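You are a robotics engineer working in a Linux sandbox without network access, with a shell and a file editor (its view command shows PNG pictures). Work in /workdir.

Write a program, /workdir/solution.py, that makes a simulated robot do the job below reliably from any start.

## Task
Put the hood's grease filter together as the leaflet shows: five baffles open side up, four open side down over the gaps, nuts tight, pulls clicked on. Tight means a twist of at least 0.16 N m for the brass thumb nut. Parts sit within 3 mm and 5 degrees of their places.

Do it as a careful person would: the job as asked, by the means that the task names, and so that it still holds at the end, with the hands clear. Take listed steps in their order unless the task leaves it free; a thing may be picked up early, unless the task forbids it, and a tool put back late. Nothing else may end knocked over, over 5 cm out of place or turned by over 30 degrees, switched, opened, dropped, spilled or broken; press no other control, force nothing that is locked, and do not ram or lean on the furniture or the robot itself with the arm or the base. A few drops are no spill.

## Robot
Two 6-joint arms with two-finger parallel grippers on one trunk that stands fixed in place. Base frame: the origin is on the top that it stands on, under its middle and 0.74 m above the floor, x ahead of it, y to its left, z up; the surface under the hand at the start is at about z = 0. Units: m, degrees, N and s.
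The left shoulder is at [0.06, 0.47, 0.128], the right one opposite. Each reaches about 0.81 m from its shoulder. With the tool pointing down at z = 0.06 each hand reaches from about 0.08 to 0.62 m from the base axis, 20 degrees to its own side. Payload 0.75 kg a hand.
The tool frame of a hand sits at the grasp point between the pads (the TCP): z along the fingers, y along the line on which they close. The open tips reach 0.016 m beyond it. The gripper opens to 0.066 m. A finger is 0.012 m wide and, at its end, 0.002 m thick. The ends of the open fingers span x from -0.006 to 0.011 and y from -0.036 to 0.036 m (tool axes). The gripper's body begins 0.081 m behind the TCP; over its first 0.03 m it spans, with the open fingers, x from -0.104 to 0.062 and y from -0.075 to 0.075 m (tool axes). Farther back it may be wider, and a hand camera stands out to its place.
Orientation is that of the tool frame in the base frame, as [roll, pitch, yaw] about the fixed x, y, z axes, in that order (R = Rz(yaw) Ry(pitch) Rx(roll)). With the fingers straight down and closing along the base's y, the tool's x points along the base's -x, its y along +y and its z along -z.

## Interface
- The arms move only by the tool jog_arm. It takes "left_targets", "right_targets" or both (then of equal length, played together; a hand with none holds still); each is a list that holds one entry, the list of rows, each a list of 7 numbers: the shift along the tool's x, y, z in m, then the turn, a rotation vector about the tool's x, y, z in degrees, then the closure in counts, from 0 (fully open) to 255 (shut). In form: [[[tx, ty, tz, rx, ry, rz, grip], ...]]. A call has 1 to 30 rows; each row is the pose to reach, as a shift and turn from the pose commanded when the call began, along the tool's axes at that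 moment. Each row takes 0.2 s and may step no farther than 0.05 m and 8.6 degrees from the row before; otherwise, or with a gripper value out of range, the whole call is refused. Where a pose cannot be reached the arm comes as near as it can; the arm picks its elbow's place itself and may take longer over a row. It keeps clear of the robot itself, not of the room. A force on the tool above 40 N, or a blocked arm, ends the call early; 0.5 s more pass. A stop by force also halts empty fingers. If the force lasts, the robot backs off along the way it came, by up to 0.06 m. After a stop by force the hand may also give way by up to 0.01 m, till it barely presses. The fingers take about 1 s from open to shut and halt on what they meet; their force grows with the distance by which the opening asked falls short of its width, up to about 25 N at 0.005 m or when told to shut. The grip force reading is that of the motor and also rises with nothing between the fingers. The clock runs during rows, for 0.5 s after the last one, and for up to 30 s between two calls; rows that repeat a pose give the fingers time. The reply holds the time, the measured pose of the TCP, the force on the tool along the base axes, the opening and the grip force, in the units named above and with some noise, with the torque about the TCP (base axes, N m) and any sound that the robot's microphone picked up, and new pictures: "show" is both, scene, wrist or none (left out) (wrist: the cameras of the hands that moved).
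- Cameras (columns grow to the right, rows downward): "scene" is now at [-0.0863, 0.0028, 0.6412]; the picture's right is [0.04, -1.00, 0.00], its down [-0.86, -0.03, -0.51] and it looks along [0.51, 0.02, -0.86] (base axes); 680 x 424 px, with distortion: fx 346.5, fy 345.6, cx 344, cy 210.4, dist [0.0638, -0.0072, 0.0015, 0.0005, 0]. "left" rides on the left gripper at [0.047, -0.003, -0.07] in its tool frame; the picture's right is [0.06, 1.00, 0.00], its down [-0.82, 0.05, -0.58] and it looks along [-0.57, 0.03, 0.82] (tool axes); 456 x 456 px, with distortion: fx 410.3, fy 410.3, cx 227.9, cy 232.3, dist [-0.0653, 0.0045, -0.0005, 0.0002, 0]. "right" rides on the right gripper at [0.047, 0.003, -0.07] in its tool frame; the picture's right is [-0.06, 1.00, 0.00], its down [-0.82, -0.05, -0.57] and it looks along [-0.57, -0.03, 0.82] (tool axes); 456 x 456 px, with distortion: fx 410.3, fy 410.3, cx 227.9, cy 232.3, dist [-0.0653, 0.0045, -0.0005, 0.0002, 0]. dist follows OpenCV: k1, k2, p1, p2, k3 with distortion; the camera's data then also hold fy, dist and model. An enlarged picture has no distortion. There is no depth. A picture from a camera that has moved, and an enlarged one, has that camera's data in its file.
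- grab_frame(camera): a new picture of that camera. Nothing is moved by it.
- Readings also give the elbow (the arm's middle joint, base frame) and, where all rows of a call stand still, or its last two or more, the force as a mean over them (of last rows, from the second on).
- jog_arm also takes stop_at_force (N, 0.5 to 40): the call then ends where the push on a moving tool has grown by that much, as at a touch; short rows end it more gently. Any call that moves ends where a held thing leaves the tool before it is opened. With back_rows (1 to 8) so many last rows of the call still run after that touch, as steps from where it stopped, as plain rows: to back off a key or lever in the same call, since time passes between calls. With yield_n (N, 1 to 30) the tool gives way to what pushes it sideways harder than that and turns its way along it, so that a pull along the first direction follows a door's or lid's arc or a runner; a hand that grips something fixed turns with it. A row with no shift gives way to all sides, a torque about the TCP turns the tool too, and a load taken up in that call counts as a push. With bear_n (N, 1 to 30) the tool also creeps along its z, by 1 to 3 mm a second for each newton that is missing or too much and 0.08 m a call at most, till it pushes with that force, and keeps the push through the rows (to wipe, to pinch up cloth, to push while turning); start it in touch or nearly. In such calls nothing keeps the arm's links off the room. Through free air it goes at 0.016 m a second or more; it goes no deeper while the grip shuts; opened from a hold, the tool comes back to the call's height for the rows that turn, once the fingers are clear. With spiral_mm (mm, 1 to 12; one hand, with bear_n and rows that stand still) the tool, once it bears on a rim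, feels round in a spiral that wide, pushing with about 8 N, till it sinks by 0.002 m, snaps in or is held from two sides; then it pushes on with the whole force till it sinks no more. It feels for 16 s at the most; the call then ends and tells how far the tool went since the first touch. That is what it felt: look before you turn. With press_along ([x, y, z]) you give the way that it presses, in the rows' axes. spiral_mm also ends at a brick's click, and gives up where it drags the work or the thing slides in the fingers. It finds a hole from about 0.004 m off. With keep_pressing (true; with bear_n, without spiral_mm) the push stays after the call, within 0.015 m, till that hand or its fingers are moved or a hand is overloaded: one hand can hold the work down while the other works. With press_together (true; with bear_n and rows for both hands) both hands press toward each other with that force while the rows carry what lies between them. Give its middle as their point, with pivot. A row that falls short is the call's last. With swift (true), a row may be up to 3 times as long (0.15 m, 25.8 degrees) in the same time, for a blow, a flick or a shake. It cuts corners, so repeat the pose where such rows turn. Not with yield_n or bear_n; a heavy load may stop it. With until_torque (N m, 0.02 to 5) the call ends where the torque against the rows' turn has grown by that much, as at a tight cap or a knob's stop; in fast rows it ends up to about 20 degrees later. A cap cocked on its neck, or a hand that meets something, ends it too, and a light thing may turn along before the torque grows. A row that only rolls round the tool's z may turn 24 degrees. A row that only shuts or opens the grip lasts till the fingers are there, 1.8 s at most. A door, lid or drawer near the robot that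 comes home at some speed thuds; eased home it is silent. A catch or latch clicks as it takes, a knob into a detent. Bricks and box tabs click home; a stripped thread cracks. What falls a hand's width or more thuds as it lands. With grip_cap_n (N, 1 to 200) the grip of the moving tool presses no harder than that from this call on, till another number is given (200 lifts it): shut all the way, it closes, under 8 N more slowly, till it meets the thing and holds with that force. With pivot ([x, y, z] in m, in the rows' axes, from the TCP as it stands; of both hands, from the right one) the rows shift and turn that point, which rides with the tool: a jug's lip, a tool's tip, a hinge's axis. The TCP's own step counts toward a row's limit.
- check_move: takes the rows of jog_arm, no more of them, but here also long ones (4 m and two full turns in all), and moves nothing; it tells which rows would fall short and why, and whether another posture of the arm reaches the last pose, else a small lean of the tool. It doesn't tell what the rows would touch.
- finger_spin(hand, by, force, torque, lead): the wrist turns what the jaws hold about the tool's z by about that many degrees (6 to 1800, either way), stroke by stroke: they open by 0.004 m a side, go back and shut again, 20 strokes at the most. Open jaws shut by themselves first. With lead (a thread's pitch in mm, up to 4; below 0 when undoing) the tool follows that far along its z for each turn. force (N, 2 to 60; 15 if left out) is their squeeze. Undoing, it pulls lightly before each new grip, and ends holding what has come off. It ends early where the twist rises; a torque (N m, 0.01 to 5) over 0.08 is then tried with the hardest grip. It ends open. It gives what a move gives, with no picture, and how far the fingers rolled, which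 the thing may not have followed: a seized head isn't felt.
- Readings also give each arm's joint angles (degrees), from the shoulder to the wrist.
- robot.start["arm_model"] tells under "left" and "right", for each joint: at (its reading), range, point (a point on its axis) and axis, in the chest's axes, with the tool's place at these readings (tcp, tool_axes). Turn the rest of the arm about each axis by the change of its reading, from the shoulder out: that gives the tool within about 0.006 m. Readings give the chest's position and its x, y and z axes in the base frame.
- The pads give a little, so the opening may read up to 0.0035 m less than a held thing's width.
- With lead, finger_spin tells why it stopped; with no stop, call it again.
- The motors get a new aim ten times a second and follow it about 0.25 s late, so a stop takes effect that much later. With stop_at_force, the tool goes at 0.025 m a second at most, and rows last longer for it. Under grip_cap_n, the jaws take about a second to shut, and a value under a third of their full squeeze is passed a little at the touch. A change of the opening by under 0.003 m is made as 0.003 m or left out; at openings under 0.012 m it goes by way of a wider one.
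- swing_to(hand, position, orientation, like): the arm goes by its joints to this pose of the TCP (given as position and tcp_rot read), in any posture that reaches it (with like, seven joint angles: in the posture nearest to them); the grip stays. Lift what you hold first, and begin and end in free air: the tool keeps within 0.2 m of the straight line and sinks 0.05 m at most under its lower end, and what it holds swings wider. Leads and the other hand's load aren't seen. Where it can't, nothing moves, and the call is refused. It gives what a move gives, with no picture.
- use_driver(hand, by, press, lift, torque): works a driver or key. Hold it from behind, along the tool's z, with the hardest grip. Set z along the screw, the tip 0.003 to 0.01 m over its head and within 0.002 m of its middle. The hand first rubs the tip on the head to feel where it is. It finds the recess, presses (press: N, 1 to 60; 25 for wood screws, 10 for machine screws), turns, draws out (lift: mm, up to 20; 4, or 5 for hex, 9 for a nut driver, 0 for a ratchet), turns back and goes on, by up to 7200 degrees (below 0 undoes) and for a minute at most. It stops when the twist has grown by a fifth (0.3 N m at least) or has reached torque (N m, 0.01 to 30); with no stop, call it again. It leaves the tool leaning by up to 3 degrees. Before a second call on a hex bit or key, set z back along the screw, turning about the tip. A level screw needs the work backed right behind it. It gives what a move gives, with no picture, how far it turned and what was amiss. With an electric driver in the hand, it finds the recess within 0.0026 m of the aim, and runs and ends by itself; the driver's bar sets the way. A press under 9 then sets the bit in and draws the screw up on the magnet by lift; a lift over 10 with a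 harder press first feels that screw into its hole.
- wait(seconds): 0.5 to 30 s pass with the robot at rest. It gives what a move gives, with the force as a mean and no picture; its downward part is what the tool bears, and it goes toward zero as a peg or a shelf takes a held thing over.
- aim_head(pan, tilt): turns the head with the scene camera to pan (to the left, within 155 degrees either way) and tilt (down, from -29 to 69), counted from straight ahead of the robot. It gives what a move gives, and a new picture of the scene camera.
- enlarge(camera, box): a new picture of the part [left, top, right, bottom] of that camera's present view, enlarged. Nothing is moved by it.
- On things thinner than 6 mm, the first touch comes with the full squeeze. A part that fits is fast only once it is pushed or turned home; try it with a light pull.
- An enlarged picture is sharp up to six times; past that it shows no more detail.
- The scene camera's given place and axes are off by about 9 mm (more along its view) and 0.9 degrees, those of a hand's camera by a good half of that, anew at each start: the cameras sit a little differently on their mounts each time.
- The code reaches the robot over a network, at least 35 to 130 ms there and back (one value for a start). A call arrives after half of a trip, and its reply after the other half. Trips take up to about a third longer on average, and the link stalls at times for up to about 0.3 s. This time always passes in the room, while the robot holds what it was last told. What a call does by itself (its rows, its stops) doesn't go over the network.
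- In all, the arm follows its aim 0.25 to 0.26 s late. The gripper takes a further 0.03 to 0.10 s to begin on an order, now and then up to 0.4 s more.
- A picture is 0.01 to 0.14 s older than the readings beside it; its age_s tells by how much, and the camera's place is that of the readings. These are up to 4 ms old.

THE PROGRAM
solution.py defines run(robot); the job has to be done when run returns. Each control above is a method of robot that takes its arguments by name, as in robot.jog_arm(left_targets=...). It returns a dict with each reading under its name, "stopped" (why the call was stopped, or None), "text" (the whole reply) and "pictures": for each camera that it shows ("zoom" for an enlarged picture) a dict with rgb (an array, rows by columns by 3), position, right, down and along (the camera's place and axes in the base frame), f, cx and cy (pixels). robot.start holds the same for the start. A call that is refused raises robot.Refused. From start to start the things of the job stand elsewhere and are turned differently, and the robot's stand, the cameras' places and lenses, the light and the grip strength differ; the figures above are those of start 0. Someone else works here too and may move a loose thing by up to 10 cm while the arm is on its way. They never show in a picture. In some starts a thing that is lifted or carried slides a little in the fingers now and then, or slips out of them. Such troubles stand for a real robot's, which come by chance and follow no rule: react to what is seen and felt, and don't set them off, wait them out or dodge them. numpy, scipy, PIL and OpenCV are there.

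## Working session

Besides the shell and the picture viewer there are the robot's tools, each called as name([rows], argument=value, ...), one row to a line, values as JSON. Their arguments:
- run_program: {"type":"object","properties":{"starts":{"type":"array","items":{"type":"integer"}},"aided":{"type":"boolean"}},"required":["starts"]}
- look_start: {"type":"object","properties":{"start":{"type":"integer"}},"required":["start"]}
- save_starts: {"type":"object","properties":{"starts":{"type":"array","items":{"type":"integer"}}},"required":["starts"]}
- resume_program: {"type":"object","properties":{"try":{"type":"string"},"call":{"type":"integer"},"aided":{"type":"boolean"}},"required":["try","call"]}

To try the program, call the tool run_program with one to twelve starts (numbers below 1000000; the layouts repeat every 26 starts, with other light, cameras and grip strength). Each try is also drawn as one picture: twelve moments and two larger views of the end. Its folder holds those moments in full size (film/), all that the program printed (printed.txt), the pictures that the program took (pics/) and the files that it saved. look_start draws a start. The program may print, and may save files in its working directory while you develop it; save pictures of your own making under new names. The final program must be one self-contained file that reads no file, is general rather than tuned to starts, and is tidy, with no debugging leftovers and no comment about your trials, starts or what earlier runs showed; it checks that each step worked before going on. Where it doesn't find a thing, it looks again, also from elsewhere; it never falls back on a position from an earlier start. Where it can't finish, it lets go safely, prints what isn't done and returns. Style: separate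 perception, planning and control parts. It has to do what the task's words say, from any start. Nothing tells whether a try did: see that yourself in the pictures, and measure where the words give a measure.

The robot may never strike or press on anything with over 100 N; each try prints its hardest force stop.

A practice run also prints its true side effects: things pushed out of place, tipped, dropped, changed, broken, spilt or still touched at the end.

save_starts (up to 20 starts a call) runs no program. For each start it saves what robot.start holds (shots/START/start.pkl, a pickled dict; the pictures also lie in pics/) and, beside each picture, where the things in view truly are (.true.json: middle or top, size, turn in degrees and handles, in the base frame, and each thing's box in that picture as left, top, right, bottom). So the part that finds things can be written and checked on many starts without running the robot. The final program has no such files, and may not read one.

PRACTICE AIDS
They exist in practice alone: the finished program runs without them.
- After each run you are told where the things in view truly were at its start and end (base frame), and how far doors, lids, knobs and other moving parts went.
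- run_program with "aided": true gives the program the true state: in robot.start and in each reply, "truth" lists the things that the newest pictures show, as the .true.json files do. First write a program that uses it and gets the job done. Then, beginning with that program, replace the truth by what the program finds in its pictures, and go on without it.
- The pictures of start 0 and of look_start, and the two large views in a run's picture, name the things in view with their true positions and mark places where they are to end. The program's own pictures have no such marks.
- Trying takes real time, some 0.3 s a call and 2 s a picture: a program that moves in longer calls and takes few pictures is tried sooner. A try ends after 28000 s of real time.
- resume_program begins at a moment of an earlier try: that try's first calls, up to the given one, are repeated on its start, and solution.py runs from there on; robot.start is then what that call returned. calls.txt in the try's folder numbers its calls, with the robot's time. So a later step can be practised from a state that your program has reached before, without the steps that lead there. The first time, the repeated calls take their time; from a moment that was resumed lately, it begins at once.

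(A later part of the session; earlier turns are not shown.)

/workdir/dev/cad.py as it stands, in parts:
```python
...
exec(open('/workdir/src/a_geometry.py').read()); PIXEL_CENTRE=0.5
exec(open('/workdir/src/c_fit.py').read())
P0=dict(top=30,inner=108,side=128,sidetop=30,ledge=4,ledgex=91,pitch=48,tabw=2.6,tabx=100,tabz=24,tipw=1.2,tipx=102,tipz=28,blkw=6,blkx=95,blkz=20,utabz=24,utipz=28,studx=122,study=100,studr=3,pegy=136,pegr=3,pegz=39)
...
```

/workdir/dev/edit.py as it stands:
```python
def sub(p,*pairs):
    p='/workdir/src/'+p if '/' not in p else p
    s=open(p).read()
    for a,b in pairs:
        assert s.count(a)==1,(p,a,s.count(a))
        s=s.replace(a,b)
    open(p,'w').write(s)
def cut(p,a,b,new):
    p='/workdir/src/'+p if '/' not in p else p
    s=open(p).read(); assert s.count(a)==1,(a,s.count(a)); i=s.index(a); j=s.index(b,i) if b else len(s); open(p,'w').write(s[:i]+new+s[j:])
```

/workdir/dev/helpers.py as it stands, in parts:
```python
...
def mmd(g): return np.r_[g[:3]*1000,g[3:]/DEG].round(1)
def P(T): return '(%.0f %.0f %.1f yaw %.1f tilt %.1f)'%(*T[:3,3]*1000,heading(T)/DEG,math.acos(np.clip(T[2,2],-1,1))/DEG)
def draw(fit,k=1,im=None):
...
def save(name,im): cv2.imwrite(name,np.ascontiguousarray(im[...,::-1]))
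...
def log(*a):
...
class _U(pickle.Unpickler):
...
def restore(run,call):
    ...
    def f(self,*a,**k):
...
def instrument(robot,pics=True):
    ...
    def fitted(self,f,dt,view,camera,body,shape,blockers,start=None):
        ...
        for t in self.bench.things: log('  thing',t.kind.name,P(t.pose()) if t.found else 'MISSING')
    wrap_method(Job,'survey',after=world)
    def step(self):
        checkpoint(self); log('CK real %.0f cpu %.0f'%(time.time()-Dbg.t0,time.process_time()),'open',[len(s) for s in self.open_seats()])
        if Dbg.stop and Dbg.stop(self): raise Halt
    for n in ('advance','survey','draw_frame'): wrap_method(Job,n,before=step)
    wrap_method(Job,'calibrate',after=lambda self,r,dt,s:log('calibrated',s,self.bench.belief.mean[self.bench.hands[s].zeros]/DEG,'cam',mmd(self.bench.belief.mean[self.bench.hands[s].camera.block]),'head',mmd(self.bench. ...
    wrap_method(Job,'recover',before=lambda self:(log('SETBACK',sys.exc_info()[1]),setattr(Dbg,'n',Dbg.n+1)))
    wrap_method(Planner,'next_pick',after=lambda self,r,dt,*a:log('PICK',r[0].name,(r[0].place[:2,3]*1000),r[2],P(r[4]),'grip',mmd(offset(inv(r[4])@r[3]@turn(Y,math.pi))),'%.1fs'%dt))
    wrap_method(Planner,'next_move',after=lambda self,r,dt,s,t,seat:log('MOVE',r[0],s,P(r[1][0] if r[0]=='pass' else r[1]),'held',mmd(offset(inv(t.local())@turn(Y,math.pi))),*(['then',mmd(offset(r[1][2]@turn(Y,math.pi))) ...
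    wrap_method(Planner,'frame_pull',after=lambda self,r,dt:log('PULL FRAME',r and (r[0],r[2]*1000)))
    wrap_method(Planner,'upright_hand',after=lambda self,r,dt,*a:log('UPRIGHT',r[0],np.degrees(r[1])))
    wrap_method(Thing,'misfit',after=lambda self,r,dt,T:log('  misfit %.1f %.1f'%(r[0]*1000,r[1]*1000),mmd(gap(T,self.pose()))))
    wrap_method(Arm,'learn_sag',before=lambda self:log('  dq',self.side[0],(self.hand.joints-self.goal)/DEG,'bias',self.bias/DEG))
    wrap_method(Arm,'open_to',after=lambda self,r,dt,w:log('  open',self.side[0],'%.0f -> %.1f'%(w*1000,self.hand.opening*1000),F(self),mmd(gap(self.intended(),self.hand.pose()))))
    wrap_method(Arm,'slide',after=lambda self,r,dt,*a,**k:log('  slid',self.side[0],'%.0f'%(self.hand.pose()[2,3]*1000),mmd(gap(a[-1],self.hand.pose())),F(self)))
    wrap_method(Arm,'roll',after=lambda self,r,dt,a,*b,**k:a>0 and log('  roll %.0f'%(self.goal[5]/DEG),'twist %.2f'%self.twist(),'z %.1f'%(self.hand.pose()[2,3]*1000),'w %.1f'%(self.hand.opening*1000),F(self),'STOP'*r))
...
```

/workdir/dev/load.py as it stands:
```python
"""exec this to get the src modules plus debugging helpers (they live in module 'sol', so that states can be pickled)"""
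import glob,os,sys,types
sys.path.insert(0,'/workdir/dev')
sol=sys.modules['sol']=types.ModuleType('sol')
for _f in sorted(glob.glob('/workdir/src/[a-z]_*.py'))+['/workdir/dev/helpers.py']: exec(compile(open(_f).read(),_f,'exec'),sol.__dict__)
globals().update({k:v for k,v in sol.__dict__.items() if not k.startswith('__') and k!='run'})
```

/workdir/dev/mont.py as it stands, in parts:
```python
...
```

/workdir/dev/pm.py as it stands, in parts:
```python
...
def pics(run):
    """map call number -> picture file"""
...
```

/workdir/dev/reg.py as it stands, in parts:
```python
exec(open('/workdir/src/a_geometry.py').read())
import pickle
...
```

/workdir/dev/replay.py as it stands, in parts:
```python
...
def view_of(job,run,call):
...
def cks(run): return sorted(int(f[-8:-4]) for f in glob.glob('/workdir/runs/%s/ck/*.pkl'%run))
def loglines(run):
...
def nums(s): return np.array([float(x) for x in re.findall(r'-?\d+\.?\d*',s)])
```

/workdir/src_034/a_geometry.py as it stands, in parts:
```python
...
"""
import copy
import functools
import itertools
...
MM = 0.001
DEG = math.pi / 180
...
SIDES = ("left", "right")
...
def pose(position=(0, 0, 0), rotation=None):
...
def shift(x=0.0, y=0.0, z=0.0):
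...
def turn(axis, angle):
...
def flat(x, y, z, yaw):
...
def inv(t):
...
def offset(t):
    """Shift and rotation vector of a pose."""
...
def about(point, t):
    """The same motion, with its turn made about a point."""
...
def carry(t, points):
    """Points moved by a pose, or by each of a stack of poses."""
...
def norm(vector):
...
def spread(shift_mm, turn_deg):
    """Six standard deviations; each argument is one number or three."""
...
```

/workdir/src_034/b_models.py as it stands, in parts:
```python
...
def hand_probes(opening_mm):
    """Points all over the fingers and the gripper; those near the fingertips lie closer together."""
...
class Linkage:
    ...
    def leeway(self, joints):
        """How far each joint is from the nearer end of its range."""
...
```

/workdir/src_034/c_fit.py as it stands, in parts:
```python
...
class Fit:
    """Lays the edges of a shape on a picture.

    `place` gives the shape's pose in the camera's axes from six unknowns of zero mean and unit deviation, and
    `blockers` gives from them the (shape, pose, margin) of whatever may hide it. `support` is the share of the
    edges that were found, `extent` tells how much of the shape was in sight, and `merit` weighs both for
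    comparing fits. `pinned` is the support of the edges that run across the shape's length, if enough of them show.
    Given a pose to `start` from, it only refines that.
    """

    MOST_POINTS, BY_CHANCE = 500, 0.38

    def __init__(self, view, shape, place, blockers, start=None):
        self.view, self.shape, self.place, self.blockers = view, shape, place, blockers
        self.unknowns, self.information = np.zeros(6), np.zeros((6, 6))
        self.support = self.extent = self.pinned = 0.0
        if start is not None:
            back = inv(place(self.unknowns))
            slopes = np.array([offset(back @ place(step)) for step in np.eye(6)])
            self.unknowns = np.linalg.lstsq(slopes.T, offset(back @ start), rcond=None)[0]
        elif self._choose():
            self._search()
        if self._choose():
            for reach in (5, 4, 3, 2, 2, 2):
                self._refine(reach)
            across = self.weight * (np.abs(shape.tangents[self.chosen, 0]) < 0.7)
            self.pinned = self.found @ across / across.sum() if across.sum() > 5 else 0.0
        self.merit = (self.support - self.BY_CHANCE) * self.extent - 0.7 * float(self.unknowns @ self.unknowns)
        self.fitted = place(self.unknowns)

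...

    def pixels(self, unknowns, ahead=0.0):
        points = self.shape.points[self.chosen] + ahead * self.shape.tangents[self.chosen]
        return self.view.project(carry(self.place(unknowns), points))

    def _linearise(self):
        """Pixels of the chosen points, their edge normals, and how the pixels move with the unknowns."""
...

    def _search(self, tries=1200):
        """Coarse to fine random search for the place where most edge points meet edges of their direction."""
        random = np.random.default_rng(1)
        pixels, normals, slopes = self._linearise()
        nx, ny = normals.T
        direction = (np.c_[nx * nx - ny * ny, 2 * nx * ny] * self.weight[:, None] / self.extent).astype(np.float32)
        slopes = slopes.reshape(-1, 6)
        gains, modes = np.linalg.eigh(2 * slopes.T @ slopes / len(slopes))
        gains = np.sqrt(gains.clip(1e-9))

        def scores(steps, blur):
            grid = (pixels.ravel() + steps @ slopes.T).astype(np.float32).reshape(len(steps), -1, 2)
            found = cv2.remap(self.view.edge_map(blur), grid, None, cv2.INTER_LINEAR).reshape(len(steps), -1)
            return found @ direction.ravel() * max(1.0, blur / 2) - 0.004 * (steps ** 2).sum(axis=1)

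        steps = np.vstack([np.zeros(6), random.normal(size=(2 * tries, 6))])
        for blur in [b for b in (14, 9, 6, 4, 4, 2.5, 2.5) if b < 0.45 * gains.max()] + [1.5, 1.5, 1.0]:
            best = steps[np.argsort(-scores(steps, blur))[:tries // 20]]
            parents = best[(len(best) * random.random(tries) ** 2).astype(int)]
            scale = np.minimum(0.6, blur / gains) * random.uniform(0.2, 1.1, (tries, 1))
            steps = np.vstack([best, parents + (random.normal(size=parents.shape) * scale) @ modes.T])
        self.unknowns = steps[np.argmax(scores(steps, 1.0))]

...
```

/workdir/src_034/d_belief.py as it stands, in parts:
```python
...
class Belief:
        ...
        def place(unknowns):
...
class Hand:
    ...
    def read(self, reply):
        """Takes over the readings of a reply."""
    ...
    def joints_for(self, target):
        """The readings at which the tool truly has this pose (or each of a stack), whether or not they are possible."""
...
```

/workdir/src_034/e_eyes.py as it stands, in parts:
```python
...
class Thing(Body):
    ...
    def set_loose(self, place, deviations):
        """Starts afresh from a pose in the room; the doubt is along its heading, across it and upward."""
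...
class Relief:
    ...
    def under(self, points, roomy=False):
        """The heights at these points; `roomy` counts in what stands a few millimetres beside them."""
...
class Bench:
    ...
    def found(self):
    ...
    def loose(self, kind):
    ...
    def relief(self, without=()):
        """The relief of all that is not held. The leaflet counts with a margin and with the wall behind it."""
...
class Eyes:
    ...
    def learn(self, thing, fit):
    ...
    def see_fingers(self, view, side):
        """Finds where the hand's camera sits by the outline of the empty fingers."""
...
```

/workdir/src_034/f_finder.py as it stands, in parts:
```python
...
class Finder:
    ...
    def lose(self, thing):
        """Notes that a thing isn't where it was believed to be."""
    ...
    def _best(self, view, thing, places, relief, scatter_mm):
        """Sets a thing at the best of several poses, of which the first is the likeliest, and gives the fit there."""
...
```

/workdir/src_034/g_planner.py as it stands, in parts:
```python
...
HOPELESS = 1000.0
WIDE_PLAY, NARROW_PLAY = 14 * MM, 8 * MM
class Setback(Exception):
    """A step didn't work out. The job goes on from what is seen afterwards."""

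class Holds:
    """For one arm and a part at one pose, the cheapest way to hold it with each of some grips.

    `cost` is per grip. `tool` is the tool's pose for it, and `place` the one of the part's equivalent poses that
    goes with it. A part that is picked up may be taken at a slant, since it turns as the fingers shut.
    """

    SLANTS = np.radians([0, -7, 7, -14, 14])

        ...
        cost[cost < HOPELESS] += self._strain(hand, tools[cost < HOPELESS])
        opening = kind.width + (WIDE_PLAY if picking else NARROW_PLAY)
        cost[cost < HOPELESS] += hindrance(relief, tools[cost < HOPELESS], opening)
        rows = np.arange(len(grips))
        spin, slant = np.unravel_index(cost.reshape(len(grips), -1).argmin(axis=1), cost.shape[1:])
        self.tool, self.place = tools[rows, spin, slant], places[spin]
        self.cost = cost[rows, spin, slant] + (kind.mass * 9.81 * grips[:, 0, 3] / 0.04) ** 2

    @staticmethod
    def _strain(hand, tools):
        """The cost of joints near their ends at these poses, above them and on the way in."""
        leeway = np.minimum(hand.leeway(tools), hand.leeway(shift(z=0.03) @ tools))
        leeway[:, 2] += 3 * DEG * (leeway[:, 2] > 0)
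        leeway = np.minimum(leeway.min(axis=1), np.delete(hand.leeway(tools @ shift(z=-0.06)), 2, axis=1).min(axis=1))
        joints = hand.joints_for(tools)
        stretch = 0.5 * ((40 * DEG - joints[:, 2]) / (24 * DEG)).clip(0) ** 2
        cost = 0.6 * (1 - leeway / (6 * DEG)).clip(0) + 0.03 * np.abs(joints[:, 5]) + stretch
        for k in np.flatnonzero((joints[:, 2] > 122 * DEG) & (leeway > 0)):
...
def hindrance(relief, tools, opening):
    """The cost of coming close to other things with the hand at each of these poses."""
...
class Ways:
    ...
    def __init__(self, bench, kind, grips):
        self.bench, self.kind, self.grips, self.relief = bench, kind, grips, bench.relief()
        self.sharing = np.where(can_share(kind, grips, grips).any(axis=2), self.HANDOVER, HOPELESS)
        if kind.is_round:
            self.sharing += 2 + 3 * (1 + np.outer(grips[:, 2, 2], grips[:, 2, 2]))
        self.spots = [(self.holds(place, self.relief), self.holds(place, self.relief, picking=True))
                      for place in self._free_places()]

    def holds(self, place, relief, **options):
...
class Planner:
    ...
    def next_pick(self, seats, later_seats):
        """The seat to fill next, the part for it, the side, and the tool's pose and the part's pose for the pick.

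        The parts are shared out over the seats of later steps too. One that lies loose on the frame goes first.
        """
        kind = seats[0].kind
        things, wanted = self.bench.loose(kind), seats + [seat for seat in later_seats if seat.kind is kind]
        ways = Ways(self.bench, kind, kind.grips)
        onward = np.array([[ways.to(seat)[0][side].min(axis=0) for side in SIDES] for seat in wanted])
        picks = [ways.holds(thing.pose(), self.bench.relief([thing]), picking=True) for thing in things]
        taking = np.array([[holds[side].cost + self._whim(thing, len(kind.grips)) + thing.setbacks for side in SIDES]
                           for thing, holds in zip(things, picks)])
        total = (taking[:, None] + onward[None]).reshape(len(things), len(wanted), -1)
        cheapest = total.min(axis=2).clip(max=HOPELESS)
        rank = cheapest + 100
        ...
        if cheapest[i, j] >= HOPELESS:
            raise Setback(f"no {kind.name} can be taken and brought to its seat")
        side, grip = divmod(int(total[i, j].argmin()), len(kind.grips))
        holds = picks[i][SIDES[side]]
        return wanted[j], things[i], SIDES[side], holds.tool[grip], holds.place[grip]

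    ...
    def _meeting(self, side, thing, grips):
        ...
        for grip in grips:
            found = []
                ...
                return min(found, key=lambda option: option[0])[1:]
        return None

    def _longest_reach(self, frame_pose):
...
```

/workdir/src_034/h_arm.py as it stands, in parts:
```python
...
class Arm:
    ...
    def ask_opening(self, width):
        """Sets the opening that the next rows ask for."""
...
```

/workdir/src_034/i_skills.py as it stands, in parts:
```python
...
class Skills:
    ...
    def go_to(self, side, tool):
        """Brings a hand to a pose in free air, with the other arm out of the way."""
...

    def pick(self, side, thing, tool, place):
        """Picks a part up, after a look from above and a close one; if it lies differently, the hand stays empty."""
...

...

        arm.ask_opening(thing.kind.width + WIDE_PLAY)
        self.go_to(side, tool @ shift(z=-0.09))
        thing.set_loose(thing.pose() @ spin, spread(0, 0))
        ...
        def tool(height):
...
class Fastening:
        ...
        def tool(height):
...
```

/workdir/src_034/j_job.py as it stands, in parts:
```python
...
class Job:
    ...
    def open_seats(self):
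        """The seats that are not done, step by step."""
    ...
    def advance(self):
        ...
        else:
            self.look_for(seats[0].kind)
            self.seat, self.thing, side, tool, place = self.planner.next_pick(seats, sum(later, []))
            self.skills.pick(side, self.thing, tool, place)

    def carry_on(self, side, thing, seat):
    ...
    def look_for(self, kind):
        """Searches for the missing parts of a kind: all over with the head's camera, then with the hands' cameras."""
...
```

```bash
cd /workdir; cat > /tmp/t24.py <<'EOF'
exec(open('/workdir/dev/load.py').read()); exec(open('/workdir/dev/replay.py').read())
run='034_start101'; job=restore(run,cks(run)[-1]); b=job.bench
t=b.loose(NUTS)[0]; print(P(t.pose()))
h=b.hands['right']; print('zeros',b.belief.mean[h.zeros]/DEG, 'base',mmd(b.belief.mean[h.base.block]))
rel=b.relief([t])
for o in b.found():
    if norm((o.pose()-t.pose())[:2,3])<0.25: print(o.kind.name,P(o.pose()))
grips=NUTS.grips
slants=Holds.SLANTS
places=t.pose()@NUTS.symmetries
tools=places[:,None]@grips[:,None,None]@np.array([about(PINCH,turn(X,a)) for a in slants])
tools=tools.reshape(-1,4,4)
tilt=np.arccos(np.clip(-tools[...,2,2],-1,1))
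tools=tools[tilt<60*DEG]; tilt=tilt[tilt<60*DEG]
lw=h.leeway(tools); j=h.joints_for(tools)
hin=hindrance(rel,tools,NUTS.width+WIDE_PLAY)
st=Holds._strain(h,tools)
print(len(tools),'ok joints',(lw.min(1)>0).sum(),'ok strain',(st<HOPELESS).sum(),'ok hin',(hin<HOPELESS).sum(),'both',((st<HOPELESS)&(hin<HOPELESS)).sum(), ((lw.min(1)>0)&(hin<HOPELESS)).sum())
for k in np.argsort(np.where(hin<HOPELESS,st+tilt,1e4))[:12]:
    print('tilt %.0f'%(tilt[k]/DEG),j[k]/DEG,'strain %.1f hin %.1f'%(st[k],hin[k]),'z',tools[k][:3,2])
print()
for k in np.argsort(st+tilt)[:8]:
    pts=carry(tools[k],hand_probes(39)); hr=pts[:,2]-rel.under(pts); i=hr.argmin()
    print('tilt %.0f'%(tilt[k]/DEG),j[k]/DEG,'strain %.1f hin %.1f'%(st[k],hin[k]),'z',tools[k][:3,2],'worst',hr[i]*1000,pts[i]*1000,hand_probes(39)[i]*1000)
EOF
python3 /tmp/t24.py; ls runs/034_start101/film | tail -3; ls runs/034_start101/pics | tail -5
```

```text
(183 -470 6.4 yaw 0.0 tilt 0.5)
zeros [ 0.51  0.22  0.04 -0.29 -1.37  0.55] base [-0.4  2.1  2.3 -0.1 -0.2  0. ]
mat (321 -302 0.0 yaw 0.4 tilt 0.0)
thumb nut (183 -470 6.4 yaw 0.0 tilt 0.5)
pull (349 -398 23.0 yaw 0.0 tilt 1.4)
1854 ok joints 1338 ok strain 1253 ok hin 0 both 0 0
tilt 59 [-177.96   22.28  168.82    3.08   49.35  179.11] strain 1000.0 hin 1000.0 z [ 0.86  0.   -0.51]
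tilt 60 [-153.83   22.2   167.79   21.14   51.33  179.67] strain 1000.0 hin 1000.0 z [ 0.86  0.12 -0.5 ]
tilt 60 [157.13  22.35 168.2  -16.15  50.5  179.14] strain 1000.0 hin 1000.0 z [ 0.86 -0.12 -0.5 ]
tilt 60 [-136.57   20.6   166.21   31.33   54.65  175.71] strain 1000.0 hin 1000.0 z [ 0.83  0.23 -0.51]
tilt 60 [-120.94   20.31  163.44   38.01   57.9  -178.78] strain 1000.0 hin 1000.0 z [ 0.79  0.34 -0.5 ]
tilt 60 [-157.28   22.37  168.01   18.65   50.82  171.95] strain 1000.0 hin 1000.0 z [ 0.86  0.11 -0.5 ]
tilt 60 [-110.15   19.61  160.92   40.63   60.31  179.51] strain 1000.0 hin 1000.0 z [ 0.75  0.43 -0.51]
tilt 60 [-100.04   20.26  157.55   41.62   62.69 -174.33] strain 1000.0 hin 1000.0 z [ 0.68  0.54 -0.5 ]
tilt 60 [-123.09   20.4   163.88   37.18   57.42  172.84] strain 1000.0 hin 1000.0 z [ 0.8   0.33 -0.5 ]
tilt 60 [ -92.46   20.39  154.76   41.29   64.5  -176.3 ] strain 1000.0 hin 1000.0 z [ 0.61  0.61 -0.5 ]
tilt 60 [-101.48   20.2   158.06   41.48   62.35  177.26] strain 1000.0 hin 1000.0 z [ 0.69  0.52 -0.5 ]
tilt 60 [ -78.8    22.14  148.46   38.65   68.29 -173.18] strain 1000.0 hin 1000.0 z [ 0.43  0.75 -0.5 ]

tilt 53 [ -1.03  29.88 121.44   0.03  82.98  -1.02] strain 0.0 hin 1000.0 z [-0.8  0.  -0.6] worst -31.755882679408668 [ 323.29 -445.17  -22.74] [-104.   25.  -81.]
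tilt 53 [ -9.72  29.68 121.89   5.03  82.65   2.15] strain 0.0 hin 1000.0 z [-0.77  0.21 -0.6 ] worst -22.84072573031973 [ 312.03 -530.64  -22.84] [-104.  -25.  -81.]
tilt 53 [  3.98  30.   121.52  -2.99  83.     2.42] strain 0.0 hin 1000.0 z [-0.79 -0.12 -0.6 ] worst -33.97760534699017 [ 320.3  -434.02  -24.96] [-104.   25.  -81.]
tilt 53 [ -6.03  30.09 121.42   3.04  83.1   -4.46] strain 0.0 hin 1000.0 z [-0.79  0.12 -0.6 ] worst -25.13283928154407 [ 320.3  -506.31  -25.13] [-104.  -25.  -81.]
tilt 53 [ -4.72  30.12 121.36   2.02  83.15   5.59] strain 0.0 hin 1000.0 z [-0.8   0.09 -0.6 ] worst -25.08906495817878 [ 324.97 -470.8   -25.09] [-104.   25.  -81.]
tilt 53 [  2.66  30.05 121.43  -1.97  83.08  -7.63] strain 0.0 hin 1000.0 z [-0.8  -0.08 -0.6 ] worst -30.20235243178031 [ 316.83 -420.35  -21.19] [-104.   25.  -81.]
tilt 54 [  8.97  30.46 121.66  -5.98  83.17   5.85] strain 0.0 hin 1000.0 z [-0.78 -0.24 -0.58] worst -37.04242567196662 [ 352.74 -416.14  -28.03] [-126.   25. -111.]
tilt 54 [-11.01  30.64 121.46   6.02  83.37  -7.85] strain 0.0 hin 1000.0 z [-0.78  0.24 -0.58] worst -28.286273266966344 [ 352.73 -524.17  -28.29] [-126.  -25. -111.]
09_963s.png
10_1127s.png
11_1322s.png
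951_zoom.png
953_zoom.json
953_zoom.png
954_zoom.json
954_zoom.png
```

```bash
cd /workdir; cat >> /tmp/t24.py <<'EOF'
print()
probes=hand_probes(39)
ok=np.flatnonzero((st<HOPELESS)&(tilt<45*DEG))
hr=[]
for k in ok:
    pts=carry(tools[k],probes)-np.outer(probes[:,2]<-45*MM,Z*8*MM); d=pts[:,2]-rel.under(pts); i=d.argmin(); hr.append((d[i],k,pts[i],probes[i]))
for d,k,p,q in sorted(hr,key=lambda r:-r[0])[:12]:
    print('tilt %.0f'%(tilt[k]/DEG),j[k]/DEG,'strain %.1f'%st[k],'worst %.1f'%(d*1000),p*1000,q*1000)
EOF
python3 /tmp/t24.py | tail -12
```

```text
tilt 14 [-20.35 -10.33 146.82  14.7   54.34 -45.  ] strain 17.2 worst -3.1 [ 193.15 -487.12   -3.12] [ -1.3 -21.   18. ]
tilt 14 [-16.87  -8.14 145.17  12.23  55.63 -54.82] strain 13.7 worst -3.1 [ 197.19 -483.95   -3.14] [ -1.3 -21.   18. ]
tilt 17 [-19.01  -4.89 143.51  12.23  57.14   3.94] strain 13.1 worst -3.6 [ 190.18 -450.21    5.39] [ 7.45 20.25 18.  ]
tilt 16 [-23.57  -9.1  146.55  16.26  54.88 -18.4 ] strain 17.0 worst -3.6 [ 182.06 -489.52   -3.63] [ -1.3 -21.   18. ]
tilt 16 [-19.64  -6.6  144.59  13.53  56.26 -27.57] strain 14.6 worst -3.7 [ 187.09 -489.14   -3.67] [ -1.3 -21.   18. ]
tilt 16 [-15.29  -4.71 143.01  10.59  57.43 -36.22] strain 12.6 worst -3.7 [ 191.85 -487.47   -3.71] [ -1.3 -21.   18. ]
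tilt 16 [-10.69  -3.41 141.85   7.51  58.32 -44.55] strain 10.2 worst -3.7 [ 196.02 -484.62   -3.74] [ -1.3 -21.   18. ]
tilt 16 [ -7.87  -3.91 142.     3.68  59.4  125.8 ] strain 13.8 worst -3.9 [ 164.11 -458.5     8.06] [ -1.3 -21.   18. ]
tilt 16 [ -5.92  -2.68 141.18   4.35  58.9  -52.71] strain 11.7 worst -3.9 [ 164.18 -458.43    8.05] [ 9.2 21.  18. ]
tilt 21 [-27.47  -4.73 144.7   18.09  57.42  -7.65] strain 14.9 worst -4.0 [ 175.88 -487.88   -4.  ] [ -1.3 -21.   18. ]
tilt 21 [-22.4   -2.09 142.35  14.68  58.96 -15.18] strain 12.2 worst -4.0 [ 180.7  -489.15   -4.04] [ -1.3 -21.   18. ]
tilt 21 [-17.04  -0.14 140.48  11.15  60.24 -22.39] strain 10.5 worst -4.1 [ 185.68 -489.14   -4.09] [ -1.3 -21.   18. ]
```

View /workdir/runs/034_start101/film/11_1322s.png

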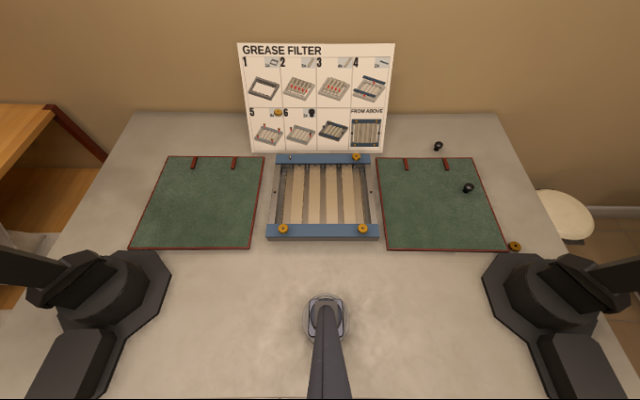

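```bash
cd /workdir/dev; cat > /tmp/e1.py <<'EOF'
from edit import *
cut('g_planner.py','class Holds:','    @staticmethod\n    def _strain','''Manner = collections.namedtuple("Manner", "slant lift play cost")
Pick = collections.namedtuple("Pick", "seat thing side tool place play")

PLACING = [Manner(0, 0, NARROW_PLAY, 0)]
PICKING = [Manner(slant * DEG, 0, WIDE_PLAY, (slant / 10) ** 2) for slant in (0, -7, 7, -14, 14)]
CRAMPED = [Manner(wide.slant, lift * MM, NARROW_PLAY, wide.cost + 5 + lift) for wide in PICKING for lift in (0, 3)]


class Holds:
    """For one arm and a part at one pose, the cheapest way to hold it with each of some grips.

    `cost` is per grip. `tool` is the tool's pose for it, `place` the one of the part's equivalent poses that goes
    with it, and `play` tells how much wider than the part the fingers open. A part that is picked up may be taken
    at a slant, since it turns as the fingers shut, and where room is short with less play or higher up.
    """

    def __init__(self, hand, kind, place, grips, relief, manners=PLACING, most_tilt=40 * DEG):
        places = place @ kind.symmetries
        changes = np.array([about(PINCH, turn(X, manner.slant)) @ shift(z=-manner.lift) for manner in manners])
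        _, _, plays, extras = np.array(manners).T
        tools = places[:, None] @ grips[:, None, None] @ changes
        tilt = np.arccos(np.clip(-tools[..., 2, 2], -1, 1))
        cost = np.where(tilt <= most_tilt, (tilt / (24 * DEG)) ** 2 + extras, HOPELESS)
        cost[cost < HOPELESS] += self._strain(hand, tools[cost < HOPELESS])
        for play in set(plays):
            chosen = (cost < HOPELESS) & (plays == play)
            cost[chosen] += hindrance(relief, tools[chosen], kind.width + play)
        rows = np.arange(len(grips))
        spin, manner = np.unravel_index(cost.reshape(len(grips), -1).argmin(axis=1), cost.shape[1:])
        self.tool, self.place, self.play = tools[rows, spin, manner], places[spin], plays[manner]
        self.cost = cost[rows, spin, manner] + (kind.mass * 9.81 * grips[:, 0, 3] / 0.04) ** 2

''')
sub('g_planner.py',
('self.holds(place, self.relief, picking=True))','self.holds(place, self.relief, manners=PICKING))'),
('''        """The seat to fill next, the part for it, the side, and the tool's pose and the part's pose for the pick.
''','''        """The seat to fill next, the part for it and how to pick that up; or None if there is no way.
'''),
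('self.bench.relief([thing]), picking=True) for thing in things]','self.bench.relief([thing]), manners=PICKING + CRAMPED) for thing in things]'),
('''            raise Setback(f"no {kind.name} can be taken and brought to its seat")
''','''            return None
'''),
('return wanted[j], things[i], SIDES[side], holds.tool[grip], holds.place[grip]','return Pick(wanted[j], things[i], SIDES[side], holds.tool[grip], holds.place[grip], holds.play[grip])'))
sub('a_geometry.py',('import copy\n','import collections\nimport copy\n'))
sub('i_skills.py',('def pick(self, side, thing, tool, place):','def pick(self, side, thing, tool, place, play):'),
('''        arm.ask_opening(thing.kind.width + WIDE_PLAY)
        self.go_to(side, tool @ shift(z=-0.09))''','''        arm.ask_opening(thing.kind.width + play)
        self.go_to(side, tool @ shift(z=-0.09))'''))
sub('j_job.py',('''            self.look_for(seats[0].kind)
            self.seat, self.thing, side, tool, place = self.planner.next_pick(seats, sum(later, []))
            self.skills.pick(side, self.thing, tool, place)
''','''            self.fetch(seats, sum(later, []))

    def fetch(self, seats, later_seats):
        kind = seats[0].kind
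        self.look_for(kind)
        pick = self.planner.next_pick(seats, later_seats)
        if not pick:
            for thing in self.bench.loose(kind):
                self.finder.lose(thing)
            raise Setback(f"no {kind.name} can be taken and brought to its seat")
        self.seat, self.thing = pick.seat, pick.thing
        self.skills.pick(pick.side, pick.thing, pick.tool, pick.place, pick.play)
'''))
import re
s=open('helpers.py').read()
s=s.replace("after=lambda self,r,dt,*a:log('PICK',r[0].name,","after=lambda self,r,dt,*a:r and log('PICK',r[0].name,'play %.0f'%(r.play*1000),")
open('helpers.py','w').write(s)
EOF
PYTHONPATH=. python3 /tmp/e1.py; cat > /tmp/t25.py <<'EOF'
exec(open('/workdir/dev/load.py').read()); exec(open('/workdir/dev/replay.py').read())
run='034_start101'; job=restore(run,cks(run)[-1]); b=job.bench
seats,*later=job.open_seats()
t=b.loose(NUTS)[0]; t0=t.pose()
for dx,dy in ((0,0),(-3,0),(-3,3),(-6,5),(0,5),(3,-3)):
    t.set_loose(shift(dx*MM,dy*MM)@t0,spread(0,0)); s=time.time()
    r=job.planner.next_pick(seats,sum(later,[]))
    print(dx,dy,r and (r.side,r.play,mmd(offset(inv(r.place)@r.tool@turn(Y,math.pi))),b.hands[r.side].joints_for(r.tool)/DEG,carry(r.tool,[FINGER_TIP*Z])[0]*1000),'%.1fs'%(time.time()-s))
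EOF
python3 /tmp/t25.py; sed -n 1,32p /workdir/runs/034_start88/log.txt | cut -c1-200
```

```text
0 0 ('right', np.float64(0.008), array([ 8.6, -1.5, 10.9,  6.9, 22.5, -1.4]), array([ 10.22,   3.85, 137.68,  -6.7 ,  63.01, -28.93]), array([ 183.92, -468.44,    0.81])) 1.1s
-3 0 ('right', np.float64(0.008), array([ -2.3,   3.6,  16.4, -13.8, -22.4,  -2.7]), array([ -3.11,   4.96, 136.11,   0.74,  67.04, 149.31]), array([ 176.03, -471.82,    6.72])) 1.1s
-3 3 ('right', np.float64(0.008), array([ -2.3,   3.6,  16.4, -13.8, -22.4,  -2.7]), array([ -2.32,   4.94, 136.13,   1.14,  67.04, 149.86]), array([ 176.03, -468.82,    6.72])) 1.0s
-6 5 ('right', np.float64(0.008), array([ -2.3,   3.6,  16.4, -13.8, -22.4,  -2.7]), array([ -1.8 ,   4.41, 136.72,   1.4 ,  66.96, 150.21]), array([ 173.03, -466.82,    6.72])) 1.0s
0 5 ('right', np.float64(0.008), array([ -2.3,   3.6,  16.4, -13.8, -22.4,  -2.7]), array([ -1.77,   5.43, 135.56,   1.42,  67.11, 150.24]), array([ 179.03, -466.82,    6.72])) 1.0s
3 -3 ('right', np.float64(0.014), array([10. ,  0. ,  9.8,  0. , 30. ,  0. ]), array([-22.61,   8.93, 135.39,  12.71,  66.05,  14.18]), array([ 186.85, -473.91,    0.58])) 0.9s
[6 10s]   try frame (362 47 0.0 yaw -2.0 tilt 0.0)
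[6 10s]     ok H frame 0.85 ext 294 u 2.2 [ 2.4  0.  -4.  -0.2  0.9  0. ] of 0.85/135 (#0)
[8 14s]     ok H leaflet 0.68 ext 47 u 2.9 [12.6  9.6  1.3 -0.   3.4 -2.6] of 0.68/8 (#0)
[10 19s]     ok w fingers 0.96 ext 27 u 2.6 [ 1.7 -7.  -2.4 -0.1  0.   0.4] of 0.96/11 (#0)
[10 19s]     ok w frame 0.81 ext 306 u 2.1 [-3.2 12.2 -1.3 -0.9  0.4  1.4] of 0.81/127 (#0)
[12 21s]     ok w fingers 0.84 ext 31 u 0.6 [ 0.  -0.1  0.  -0.1  0.  -0.1] of 0.84/14 (#0)
[12 21s]     ok w frame 0.79 ext 276 u 2.1 [-0.5  2.6 -0.   0.  -0.2 -0.3] of 0.79/110 (#0)
[14 25s]     ok w frame 0.81 ext 219 u 1.1 [ 0.1  0.9  0.5  0.1 -0.   0.1] of 0.81/94 (#0)
[16 29s]     ok w frame 0.80 ext 262 u 1.0 [-0.4 -0.8 -0.5  0.   0.  -0.1] of 0.80/110 (#0)
[18 33s]     ok w frame 0.77 ext 229 u 1.8 [ 0.4 -1.2  1.9 -0.2 -0.3 -0.2] of 0.77/88 (#0)
[18 33s] calibrated left [-1.04  0.63 -1.49  0.42  1.68 -0.39] cam [ 6.7  0.1  3.1 -0.1  0.1 -0.4] head [-2.1  6.6  0.9  0.9 -0.3 -0.4]
[22 43s]     ok w fingers 0.93 ext 29 u 2.9 [-4.2  7.6  0.8 -0.4 -0.2 -0. ] of 0.93/10 (#0)
[22 43s]     ok w frame 0.63 ext 307 u 3.5 [ -5.1 -17.2  -0.1   0.5   1.    4. ] of 0.63/68 (#0)
[24 46s]     ok w fingers 0.81 ext 33 u 1.0 [-0.  -0.1  0.  -0.1  0.  -0.1] of 0.81/13 (#0)
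[24 46s]     ok w frame 0.70 ext 275 u 4.8 [ 4.6  1.  -0.9  0.8 -1.1  0.2] of 0.70/73 (#0)
[26 49s]     NO w frame 0.55 ext 219 u 2.7 [-3.4  1.7 -1.6  0.2  0.2  0. ] of 0.55/32 (#0)
[28 54s]     NO w frame 0.58 ext 269 u 3.1 [ 4.8 -1.7  1.3 -0.  -0.6 -0.1] of 0.58/46 (#0)
[30 57s]     NO w frame 0.56 ext 236 u 2.7 [ 0.7 -0.6  3.2  0.3 -0.2  0.1] of 0.56/37 (#0)
[30 57s] SETBACK the right hand's camera doesn't show the frame
[31 59s]   slid r 149 [ 0.6  1.  -0.6  0.   0.1  0.1] [ 1.  1. -3.]
[33 61s]     ok w fingers 0.91 ext 28 u 0.5 [-0.  0.  0. -0. -0. -0.] of 0.91/15 (#0)
[33 61s]     ok w frame 0.67 ext 299 u 1.8 [-1.7 -1.7 -0.4 -0.1  0.2 -0.1] of 0.67/85 (#0)
[35 64s]     ok w fingers 0.84 ext 33 u 0.3 [ 0. -0.  0. -0.  0. -0.] of 0.84/15 (#0)
[35 64s]     ok w frame 0.69 ext 279 u 3.7 [ 2.9  1.  -0.3  0.2 -0.6  0.2] of 0.69/78 (#0)
[37 67s]     NO w frame 0.57 ext 217 u 2.0 [-2.5  0.6 -1.1  0.   0.2  0. ] of 0.57/38 (#0)
[39 72s]     NO w frame 0.57 ext 256 u 2.4 [ 3.5 -1.4  0.6 -0.  -0.5 -0.1] of 0.57/45 (#0)
[41 75s]     NO w frame 0.53 ext 229 u 2.7 [-0.1 -0.9  2.4  0.1 -0.2  0.2] of 0.53/29 (#0)
[41 75s] SETBACK the right hand's camera doesn't show the frame
[42 77s]   slid r 149 [ 0.6  1.8 -0.1 -0.1 -0.2 -0. ] [ 1.  1. -3.]
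[44 78s]     ok w fingers 0.95 ext 29 u 0.5 [ 0. -0. -0. -0. -0. -0.] of 0.95/16 (#0)
[44 78s]     ok w frame 0.65 ext 290 u 1.8 [-2.2 -0.6 -0.2 -0.1  0.3  0. ] of 0.65/77 (#0)
[46 81s]     ok w fingers 0.79 ext 33 u 0.4 [ 0. -0. -0. -0. -0. -0.] of 0.79/13 (#0)
```

```bash
cd /workdir/dev; ls /workdir/runs/034_start88/ck | head -3; sed -n 1,24p /workdir/runs/034_start88/calls.txt | cut -c1-110; cat pm.py; cat > /tmp/t26.py <<'EOF'
exec(open('/workdir/dev/load.py').read()); exec(open('/workdir/dev/replay.py').read())
from pm import pics
p=pics('034_start88'); print(sorted(p)[:20], p[22])
EOF
python3 /tmp/t26.py; ls /workdir/shots | head -40 | tr '\n' ' '
```

```text
0074.pkl
0110.pkl
0122.pkl
1 0.9 s swing_to
2 6.0 s jog_arm
3 6.9 s swing_to
4 10.5 s jog_arm
5 10.6 s enlarge
6 11.9 s enlarge
7 13.5 s aim_head
8 13.6 s enlarge
9 18.7 s jog_arm
10 18.7 s grab_frame
11 21.2 s jog_arm
12 21.2 s grab_frame
13 24.7 s jog_arm
14 24.8 s grab_frame
15 29.1 s jog_arm
16 29.2 s grab_frame
17 32.7 s jog_arm
18 32.9 s grab_frame
19 37.3 s jog_arm
20 42.5 s jog_arm
21 43.3 s jog_arm
22 43.4 s grab_frame
23 45.9 s jog_arm
24 45.9 s grab_frame
import sys,glob,re,cv2
from mont import mont
def pics(run):
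    """map call number -> picture file"""
    calls=[l.split() for l in open('/workdir/runs/%s/calls.txt'%run)]
    files=sorted(glob.glob('/workdir/runs/%s/pics/*.png'%run),key=lambda f:int(f.split('/')[-1].split('_')[0]))
    files=[f for f in files if not f.split('/')[-1].startswith('000_')]
    ns=[int(c[0]) for c in calls if c[3] in('enlarge','grab_frame','aim_head')]
    return dict(zip(ns[::-1],files[::-1]))
if __name__=='__main__':
    # pm.py run cols scale calls...
    m=pics(sys.argv[1]); ims=[]
    for n in sys.argv[4:]:
        im=cv2.imread(m[int(n)])[...,::-1].copy(); cv2.putText(im,n,(3,14),0,0.5,(255,0,0),1); ims.append(im)
    mont(ims,int(sys.argv[2]),'a.png',float(sys.argv[3]))
[5, 6, 7, 8, 10, 12, 14, 16, 18, 22, 24, 26, 28, 30, 33, 35, 37, 39, 41, 44] /workdir/runs/034_start88/pics/028_right.png
0 1 10 11 12 13 14 15 16 17 18 19 2 20 21 22 23 24 25 3 4 5 6 7 8 9 
```

```bash
cd /workdir/dev; cat > calrep.py <<'EOF'
"""replays the calibration pictures of a run from scratch"""
exec(open('/workdir/dev/load.py').read()); exec(open('/workdir/dev/replay.py').read())
import pickle
def fresh(run):
    start=pickle.load(open('/workdir/shots/0/start.pkl','rb'))
    class R: pass
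    R.start=start; job=Job(R); old=restore(run,cks(run)[0])
    for s in SIDES: job.bench.hands[s].camera.nominal=old.bench.hands[s].camera.nominal
    L=loglines(run); c,l=next((c,l) for c,l in L if l.startswith('try frame')); x,y,z,yaw,_=nums(l)
    v=view_of(job,run,c); f=job.bench.frame
    fit=job.finder._best(v,f,[flat(x*MM,y*MM,0,yaw*DEG)],job.bench.relief(),8); job.eyes.learn(f,fit); f.found=True
    views=[]
    for c,l in L:
        if 'calibrated right' in l or 'SETBACK' in l: break
        if ' w frame' in l: views.append((c,any(c==d and 'fingers' in m for d,m in L)))
    return job,views
def show(job,run,views,k):
    c,fing=views[k]; v=view_of(job,run,c); h=job.bench.hands[v.side]
    h.opening=0.050 if k%5==1 else 0.066
    if fing: job.eyes.see_fingers(v,v.side)
    return v
EOF
cat > /tmp/t27.py <<'EOF'
exec(open('/workdir/dev/calrep.py').read())
run='034_start88'; job,views=fresh(run); f=job.bench.frame; print(views)
for k in range(5):
    v=show(job,run,views,k); fit=job.eyes.fit(v,f); job.eyes.learn(f,fit); print(views[k],'%.2f'%fit.support,norm(fit.unknowns))
v=show(job,run,views,5)
fit=job.eyes.fit(v,f); print('%.2f'%fit.support,fit.merit,norm(fit.unknowns),mmd(offset(inv(fit.place(np.zeros(6)))@fit.fitted)))
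print('sd of modes',[mmd(offset(inv(fit.place(np.zeros(6)))@fit.place(e))) for e in np.eye(6)])
for dy in (-48,-24,24,48):
    g=job.bench.belief.fit(v,v.camera,f,FRAME,functools.partial(job.eyes.blockers,v,f),fit.fitted@shift(y=dy*MM))
    print(dy,'%.2f'%g.support,g.merit,norm(g.unknowns),mmd(offset(inv(g.place(np.zeros(6)))@g.fitted)))
o=np.random.default_rng
for tries in (1200,4000):
  for seed in range(6):
    np.random.default_rng=lambda s:o(seed+10); Fit._search.__defaults__=(tries,); t=time.time()
    g=job.eyes.fit(v,f); print(tries,seed,'%.2f'%g.support,'%.0f'%g.merit,'%.1f'%norm(g.unknowns),mmd(offset(inv(g.place(np.zeros(6)))@g.fitted)),'%.2fs'%(time.time()-t))
save('/workdir/a.png',draw(fit,2))
EOF
python3 /tmp/t27.py
```

```text
[(10, True), (12, True), (14, False), (16, False), (18, False), (22, True), (24, True), (26, False), (28, False), (30, False)]
(10, True) 0.82 2.264676087355759
(12, True) 0.82 1.9631189941766483
(14, False) 0.80 0.9906980853235737
(16, False) 0.81 1.2291937901416
(18, False) 0.78 1.3249857517592565
0.60 58.768889266632826 3.4301673328564273 [ -3.8 -17.8  -0.5   0.4   1.    3.8]
sd of modes [array([-0.1, -0.2, -0.2,  0.7, -0.4,  0. ]), array([-0.4,  0.2, -0.2, -0.7, -1.3, -0.5]), array([ 0.5, -0.2,  0.1, -0.7, -0.9,  2.9]), array([  5.4,   8. , -11.6,   0.1,  -0.1,   0.2]), array([11.4, 16.7, 17.6,  2.7, -1.7,  0.1]), array([-28.9,  18.6,   1. ,   1.6,   2.3,   2.7])]
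-48 0.36 -21.660691770882796 4.761902699440288 [  5.3 -68.1  -1.   -5.5   3.    3.3]
-24 0.44 8.981110182596243 3.301183599884493 [ -1.8 -43.4   1.   -3.4   1.    3.7]
24 0.52 38.89999990062647 1.3804228843508504 [-5.3  6.  -0.4  0.7  0.9  3.8]
48 0.84 129.53101721745642 1.6174691982833271 [-6.1 31.3 -1.7  2.  -0.   3.6]
1200 0 0.60 60 3.0 [ -3.5 -17.9  -0.4  -0.1   0.5   3.7] 0.11s
1200 1 0.32 -25 3.4 [ 93.5 -16.2  25.5  -0.6  -9.3  -5. ] 0.13s
1200 2 0.34 -20 3.3 [ 69.2 -10.9  52.9   3.   -8.9  -3.4] 0.14s
1200 3 0.83 131 1.8 [-6.1 31.2 -1.4  1.8  0.1  3.6] 0.14s
1200 4 0.23 -48 2.3 [-49.5 -25.  -17.   -3.4   5.3   2.6] 0.13s
1200 5 0.35 -17 3.2 [ 80.3 -21.   39.6  -0.2  -9.2  -6.2] 0.13s
4000 0 0.58 56 2.2 [ -2.5 -17.3  -5.2  -1.7  -1.2   3.2] 0.36s
4000 1 0.35 -17 3.3 [ 94.4 -15.6  24.1  -0.2  -8.9  -4.7] 0.32s
4000 2 0.34 -18 3.1 [ 68.4 -10.7  53.1   1.9  -9.3  -3.7] 0.31s
4000 3 0.85 136 1.6 [-6.1 31.2 -1.4  2.   0.1  3.6] 0.30s
4000 4 0.23 -49 2.3 [-49.4 -25.  -17.1  -3.2   5.3   2.7] 0.30s
4000 5 0.33 -21 3.0 [ 84.3 -20.9  36.4   0.7  -9.1  -6.1] 0.31s
```

```bash
cd /workdir/dev; cat > /tmp/e2.py <<'EOF'
from edit import *
sub('c_fit.py',
('''    Given a pose to `start` from, it only refines that.
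''','''    Given a pose to `start` from, it only refines that; given unknowns to search `around`, it stays near those.
'''),
('MOST_POINTS, BY_CHANCE = 500, 0.38','MOST_POINTS, BY_CHANCE, CELL = 500, 0.38, 24'),
('''blockers, start=None):
        self.view, self.shape, self.place, self.blockers = view, shape, place, blockers
        self.unknowns, self.information = np.zeros(6), np.zeros((6, 6))''','''blockers, start=None, around=None):
        self.view, self.shape, self.place, self.blockers = view, shape, place, blockers
        self.unknowns, self.information = np.zeros(6) if around is None else around, np.zeros((6, 6))'''),
('''            self._search()
''','''            self._search(np.inf if around is None else self.CELL / 2)
'''),
('''    def pixels(self, unknowns, ahead=0.0):''','''    def widened(self):
        """The best of this fit and of others that search the picture cell by cell, as far as the doubt reaches."""
        if len(self.chosen) < 6:
            return self
        gains, modes = self._gains(self._linearise()[2])
        ranges = [np.arange(-(3 * gain // self.CELL), 3 * gain // self.CELL + 1) * self.CELL / gain for gain in gains[-2:]]
        others = [Fit(self.view, self.shape, self.place, self.blockers, around=modes[:, -2:] @ cell)
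                  for cell in itertools.product(*ranges) if norm(cell) < 3]
        return max([self, *others], key=lambda fit: fit.merit)

    def pixels(self, unknowns, ahead=0.0):'''),
('''    def _search(self, tries=1200):
        """Coarse to fine random search for the place where most edge points meet edges of their direction."""
''','''    @staticmethod
    def _gains(slopes):
        """By how many pixels the shape moves with each independent change of the unknowns, and those changes."""
        slopes = slopes.reshape(-1, 6)
        gains, modes = np.linalg.eigh(2 * slopes.T @ slopes / len(slopes))
        return np.sqrt(gains.clip(1e-9)), modes

    def _search(self, reach, tries=1200):
        """Coarse to fine random search for the place where most edge points meet edges of their direction."""
'''),
('''        slopes = slopes.reshape(-1, 6)
        gains, modes = np.linalg.eigh(2 * slopes.T @ slopes / len(slopes))
        gains = np.sqrt(gains.clip(1e-9))

        def scores(steps, blur):
            grid = (pixels.ravel() + steps @ slopes.T).astype(np.float32).reshape(len(steps), -1, 2)
''','''        gains, modes = self._gains(slopes)
        slopes = slopes.reshape(-1, 6)

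        def scores(steps, blur):
            grid = (pixels.ravel() + (steps - self.unknowns) @ slopes.T).astype(np.float32).reshape(len(steps), -1, 2)
'''),
('''        steps = np.vstack([np.zeros(6), random.normal(size=(2 * tries, 6))])
        for blur in [b for b in (14, 9, 6, 4, 4, 2.5, 2.5) if b < 0.45 * gains.max()] + [1.5, 1.5, 1.0]:''',
'''        steps = np.vstack([np.zeros(6), random.normal(size=(2 * tries, 6))]) * np.minimum(1, reach / gains)
        steps = self.unknowns + steps @ modes.T
        for blur in [b for b in (14, 9, 6, 4, 4, 2.5, 2.5) if b < 0.45 * min(gains.max(), reach)] + [1.5, 1.5, 1.0]:'''))
EOF
PYTHONPATH=. python3 /tmp/e2.py; cat > /tmp/t28.py <<'EOF'
exec(open('/workdir/dev/calrep.py').read())
o=np.random.default_rng
for run in sorted(d.split('/')[-1] for d in glob.glob('/workdir/runs/034_start*')):
    np.random.default_rng=o
    job,views=fresh(run); f=job.bench.frame; out=[]; sup=[]
    for k in range(10):
        v=show(job,run,views,k); np.random.default_rng=o
        if k%5==0:
            res=[]
            for seed in range(4):
                np.random.default_rng=lambda s:o(seed+10+100*s); res.append(job.eyes.fit(v,f))
            np.random.default_rng=o
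            fit=job.eyes.fit(v,f); t=time.time(); w=fit.widened(); w.modes,w.supposed=fit.modes,fit.supposed
            out.append(' '.join('%.2f'%g.support for g in res+[fit])+' -> %.2f u%.1f %.1fs'%(w.support,norm(w.unknowns),time.time()-t)); fit=w
        else: fit=job.eyes.fit(v,f)
        sup.append(fit.support); job.eyes.learn(f,fit)
    print(run[4:],' | '.join(out),'min %.2f'%min(sup),flush=True)
EOF
python3 /tmp/t28.py
```

```text
start100 0.33 0.34 0.36 0.35 0.36 -> 0.41 u1.6 4.3s | 0.00 0.00 0.00 0.00 0.00 -> 0.00 u0.0 0.0s min 0.00
start101 0.80 0.79 0.79 0.77 0.80 -> 0.82 u0.7 5.6s | 0.82 0.84 0.82 0.21 0.26 -> 0.85 u1.1 5.0s min 0.78
start102 0.00 0.00 0.00 0.00 0.00 -> 0.00 u3.6 0.0s | 0.45 0.52 0.49 0.46 0.45 -> 0.53 u1.8 4.0s min 0.00
start78 0.80 0.82 0.80 0.79 0.79 -> 0.82 u2.4 5.4s | 0.82 0.24 0.23 0.22 0.19 -> 0.84 u2.4 5.4s min 0.75
start79 0.30 0.36 0.32 0.33 0.24 -> 0.36 u2.4 4.3s | 0.00 0.00 0.00 0.00 0.00 -> 0.00 u0.0 0.0s min 0.00
start81 0.37 0.32 0.37 0.37 0.40 -> 0.62 u2.3 2.0s | 0.31 0.38 0.27 0.33 0.32 -> 0.40 u2.2 3.9s min 0.00
start82 0.84 0.84 0.84 0.83 0.82 -> 0.85 u1.0 4.6s | 0.81 0.21 0.82 0.81 0.79 -> 0.83 u1.4 4.9s min 0.77
start83 0.85 0.84 0.84 0.83 0.85 -> 0.85 u1.2 4.6s | 0.17 0.12 0.28 0.13 0.34 -> 0.85 u1.4 4.8s min 0.76
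start85 0.80 0.83 0.83 0.80 0.85 -> 0.85 u1.6 4.7s | 0.82 0.81 0.86 0.22 0.84 -> 0.85 u1.0 4.2s min 0.80
start88 0.80 0.80 0.78 0.82 0.84 -> 0.85 u2.1 4.5s | 0.83 0.59 0.36 0.86 0.84 -> 0.86 u1.7 4.9s min 0.77
start98 0.87 0.83 0.85 0.86 0.84 -> 0.87 u1.3 5.1s | 0.84 0.83 0.83 0.86 0.82 -> 0.85 u2.4 4.8s min 0.75
start99 0.00 0.00 0.00 0.00 0.00 -> 0.00 u0.0 0.0s | 0.44 0.39 0.46 0.45 0.43 -> 0.46 u2.0 4.0s min 0.00
```

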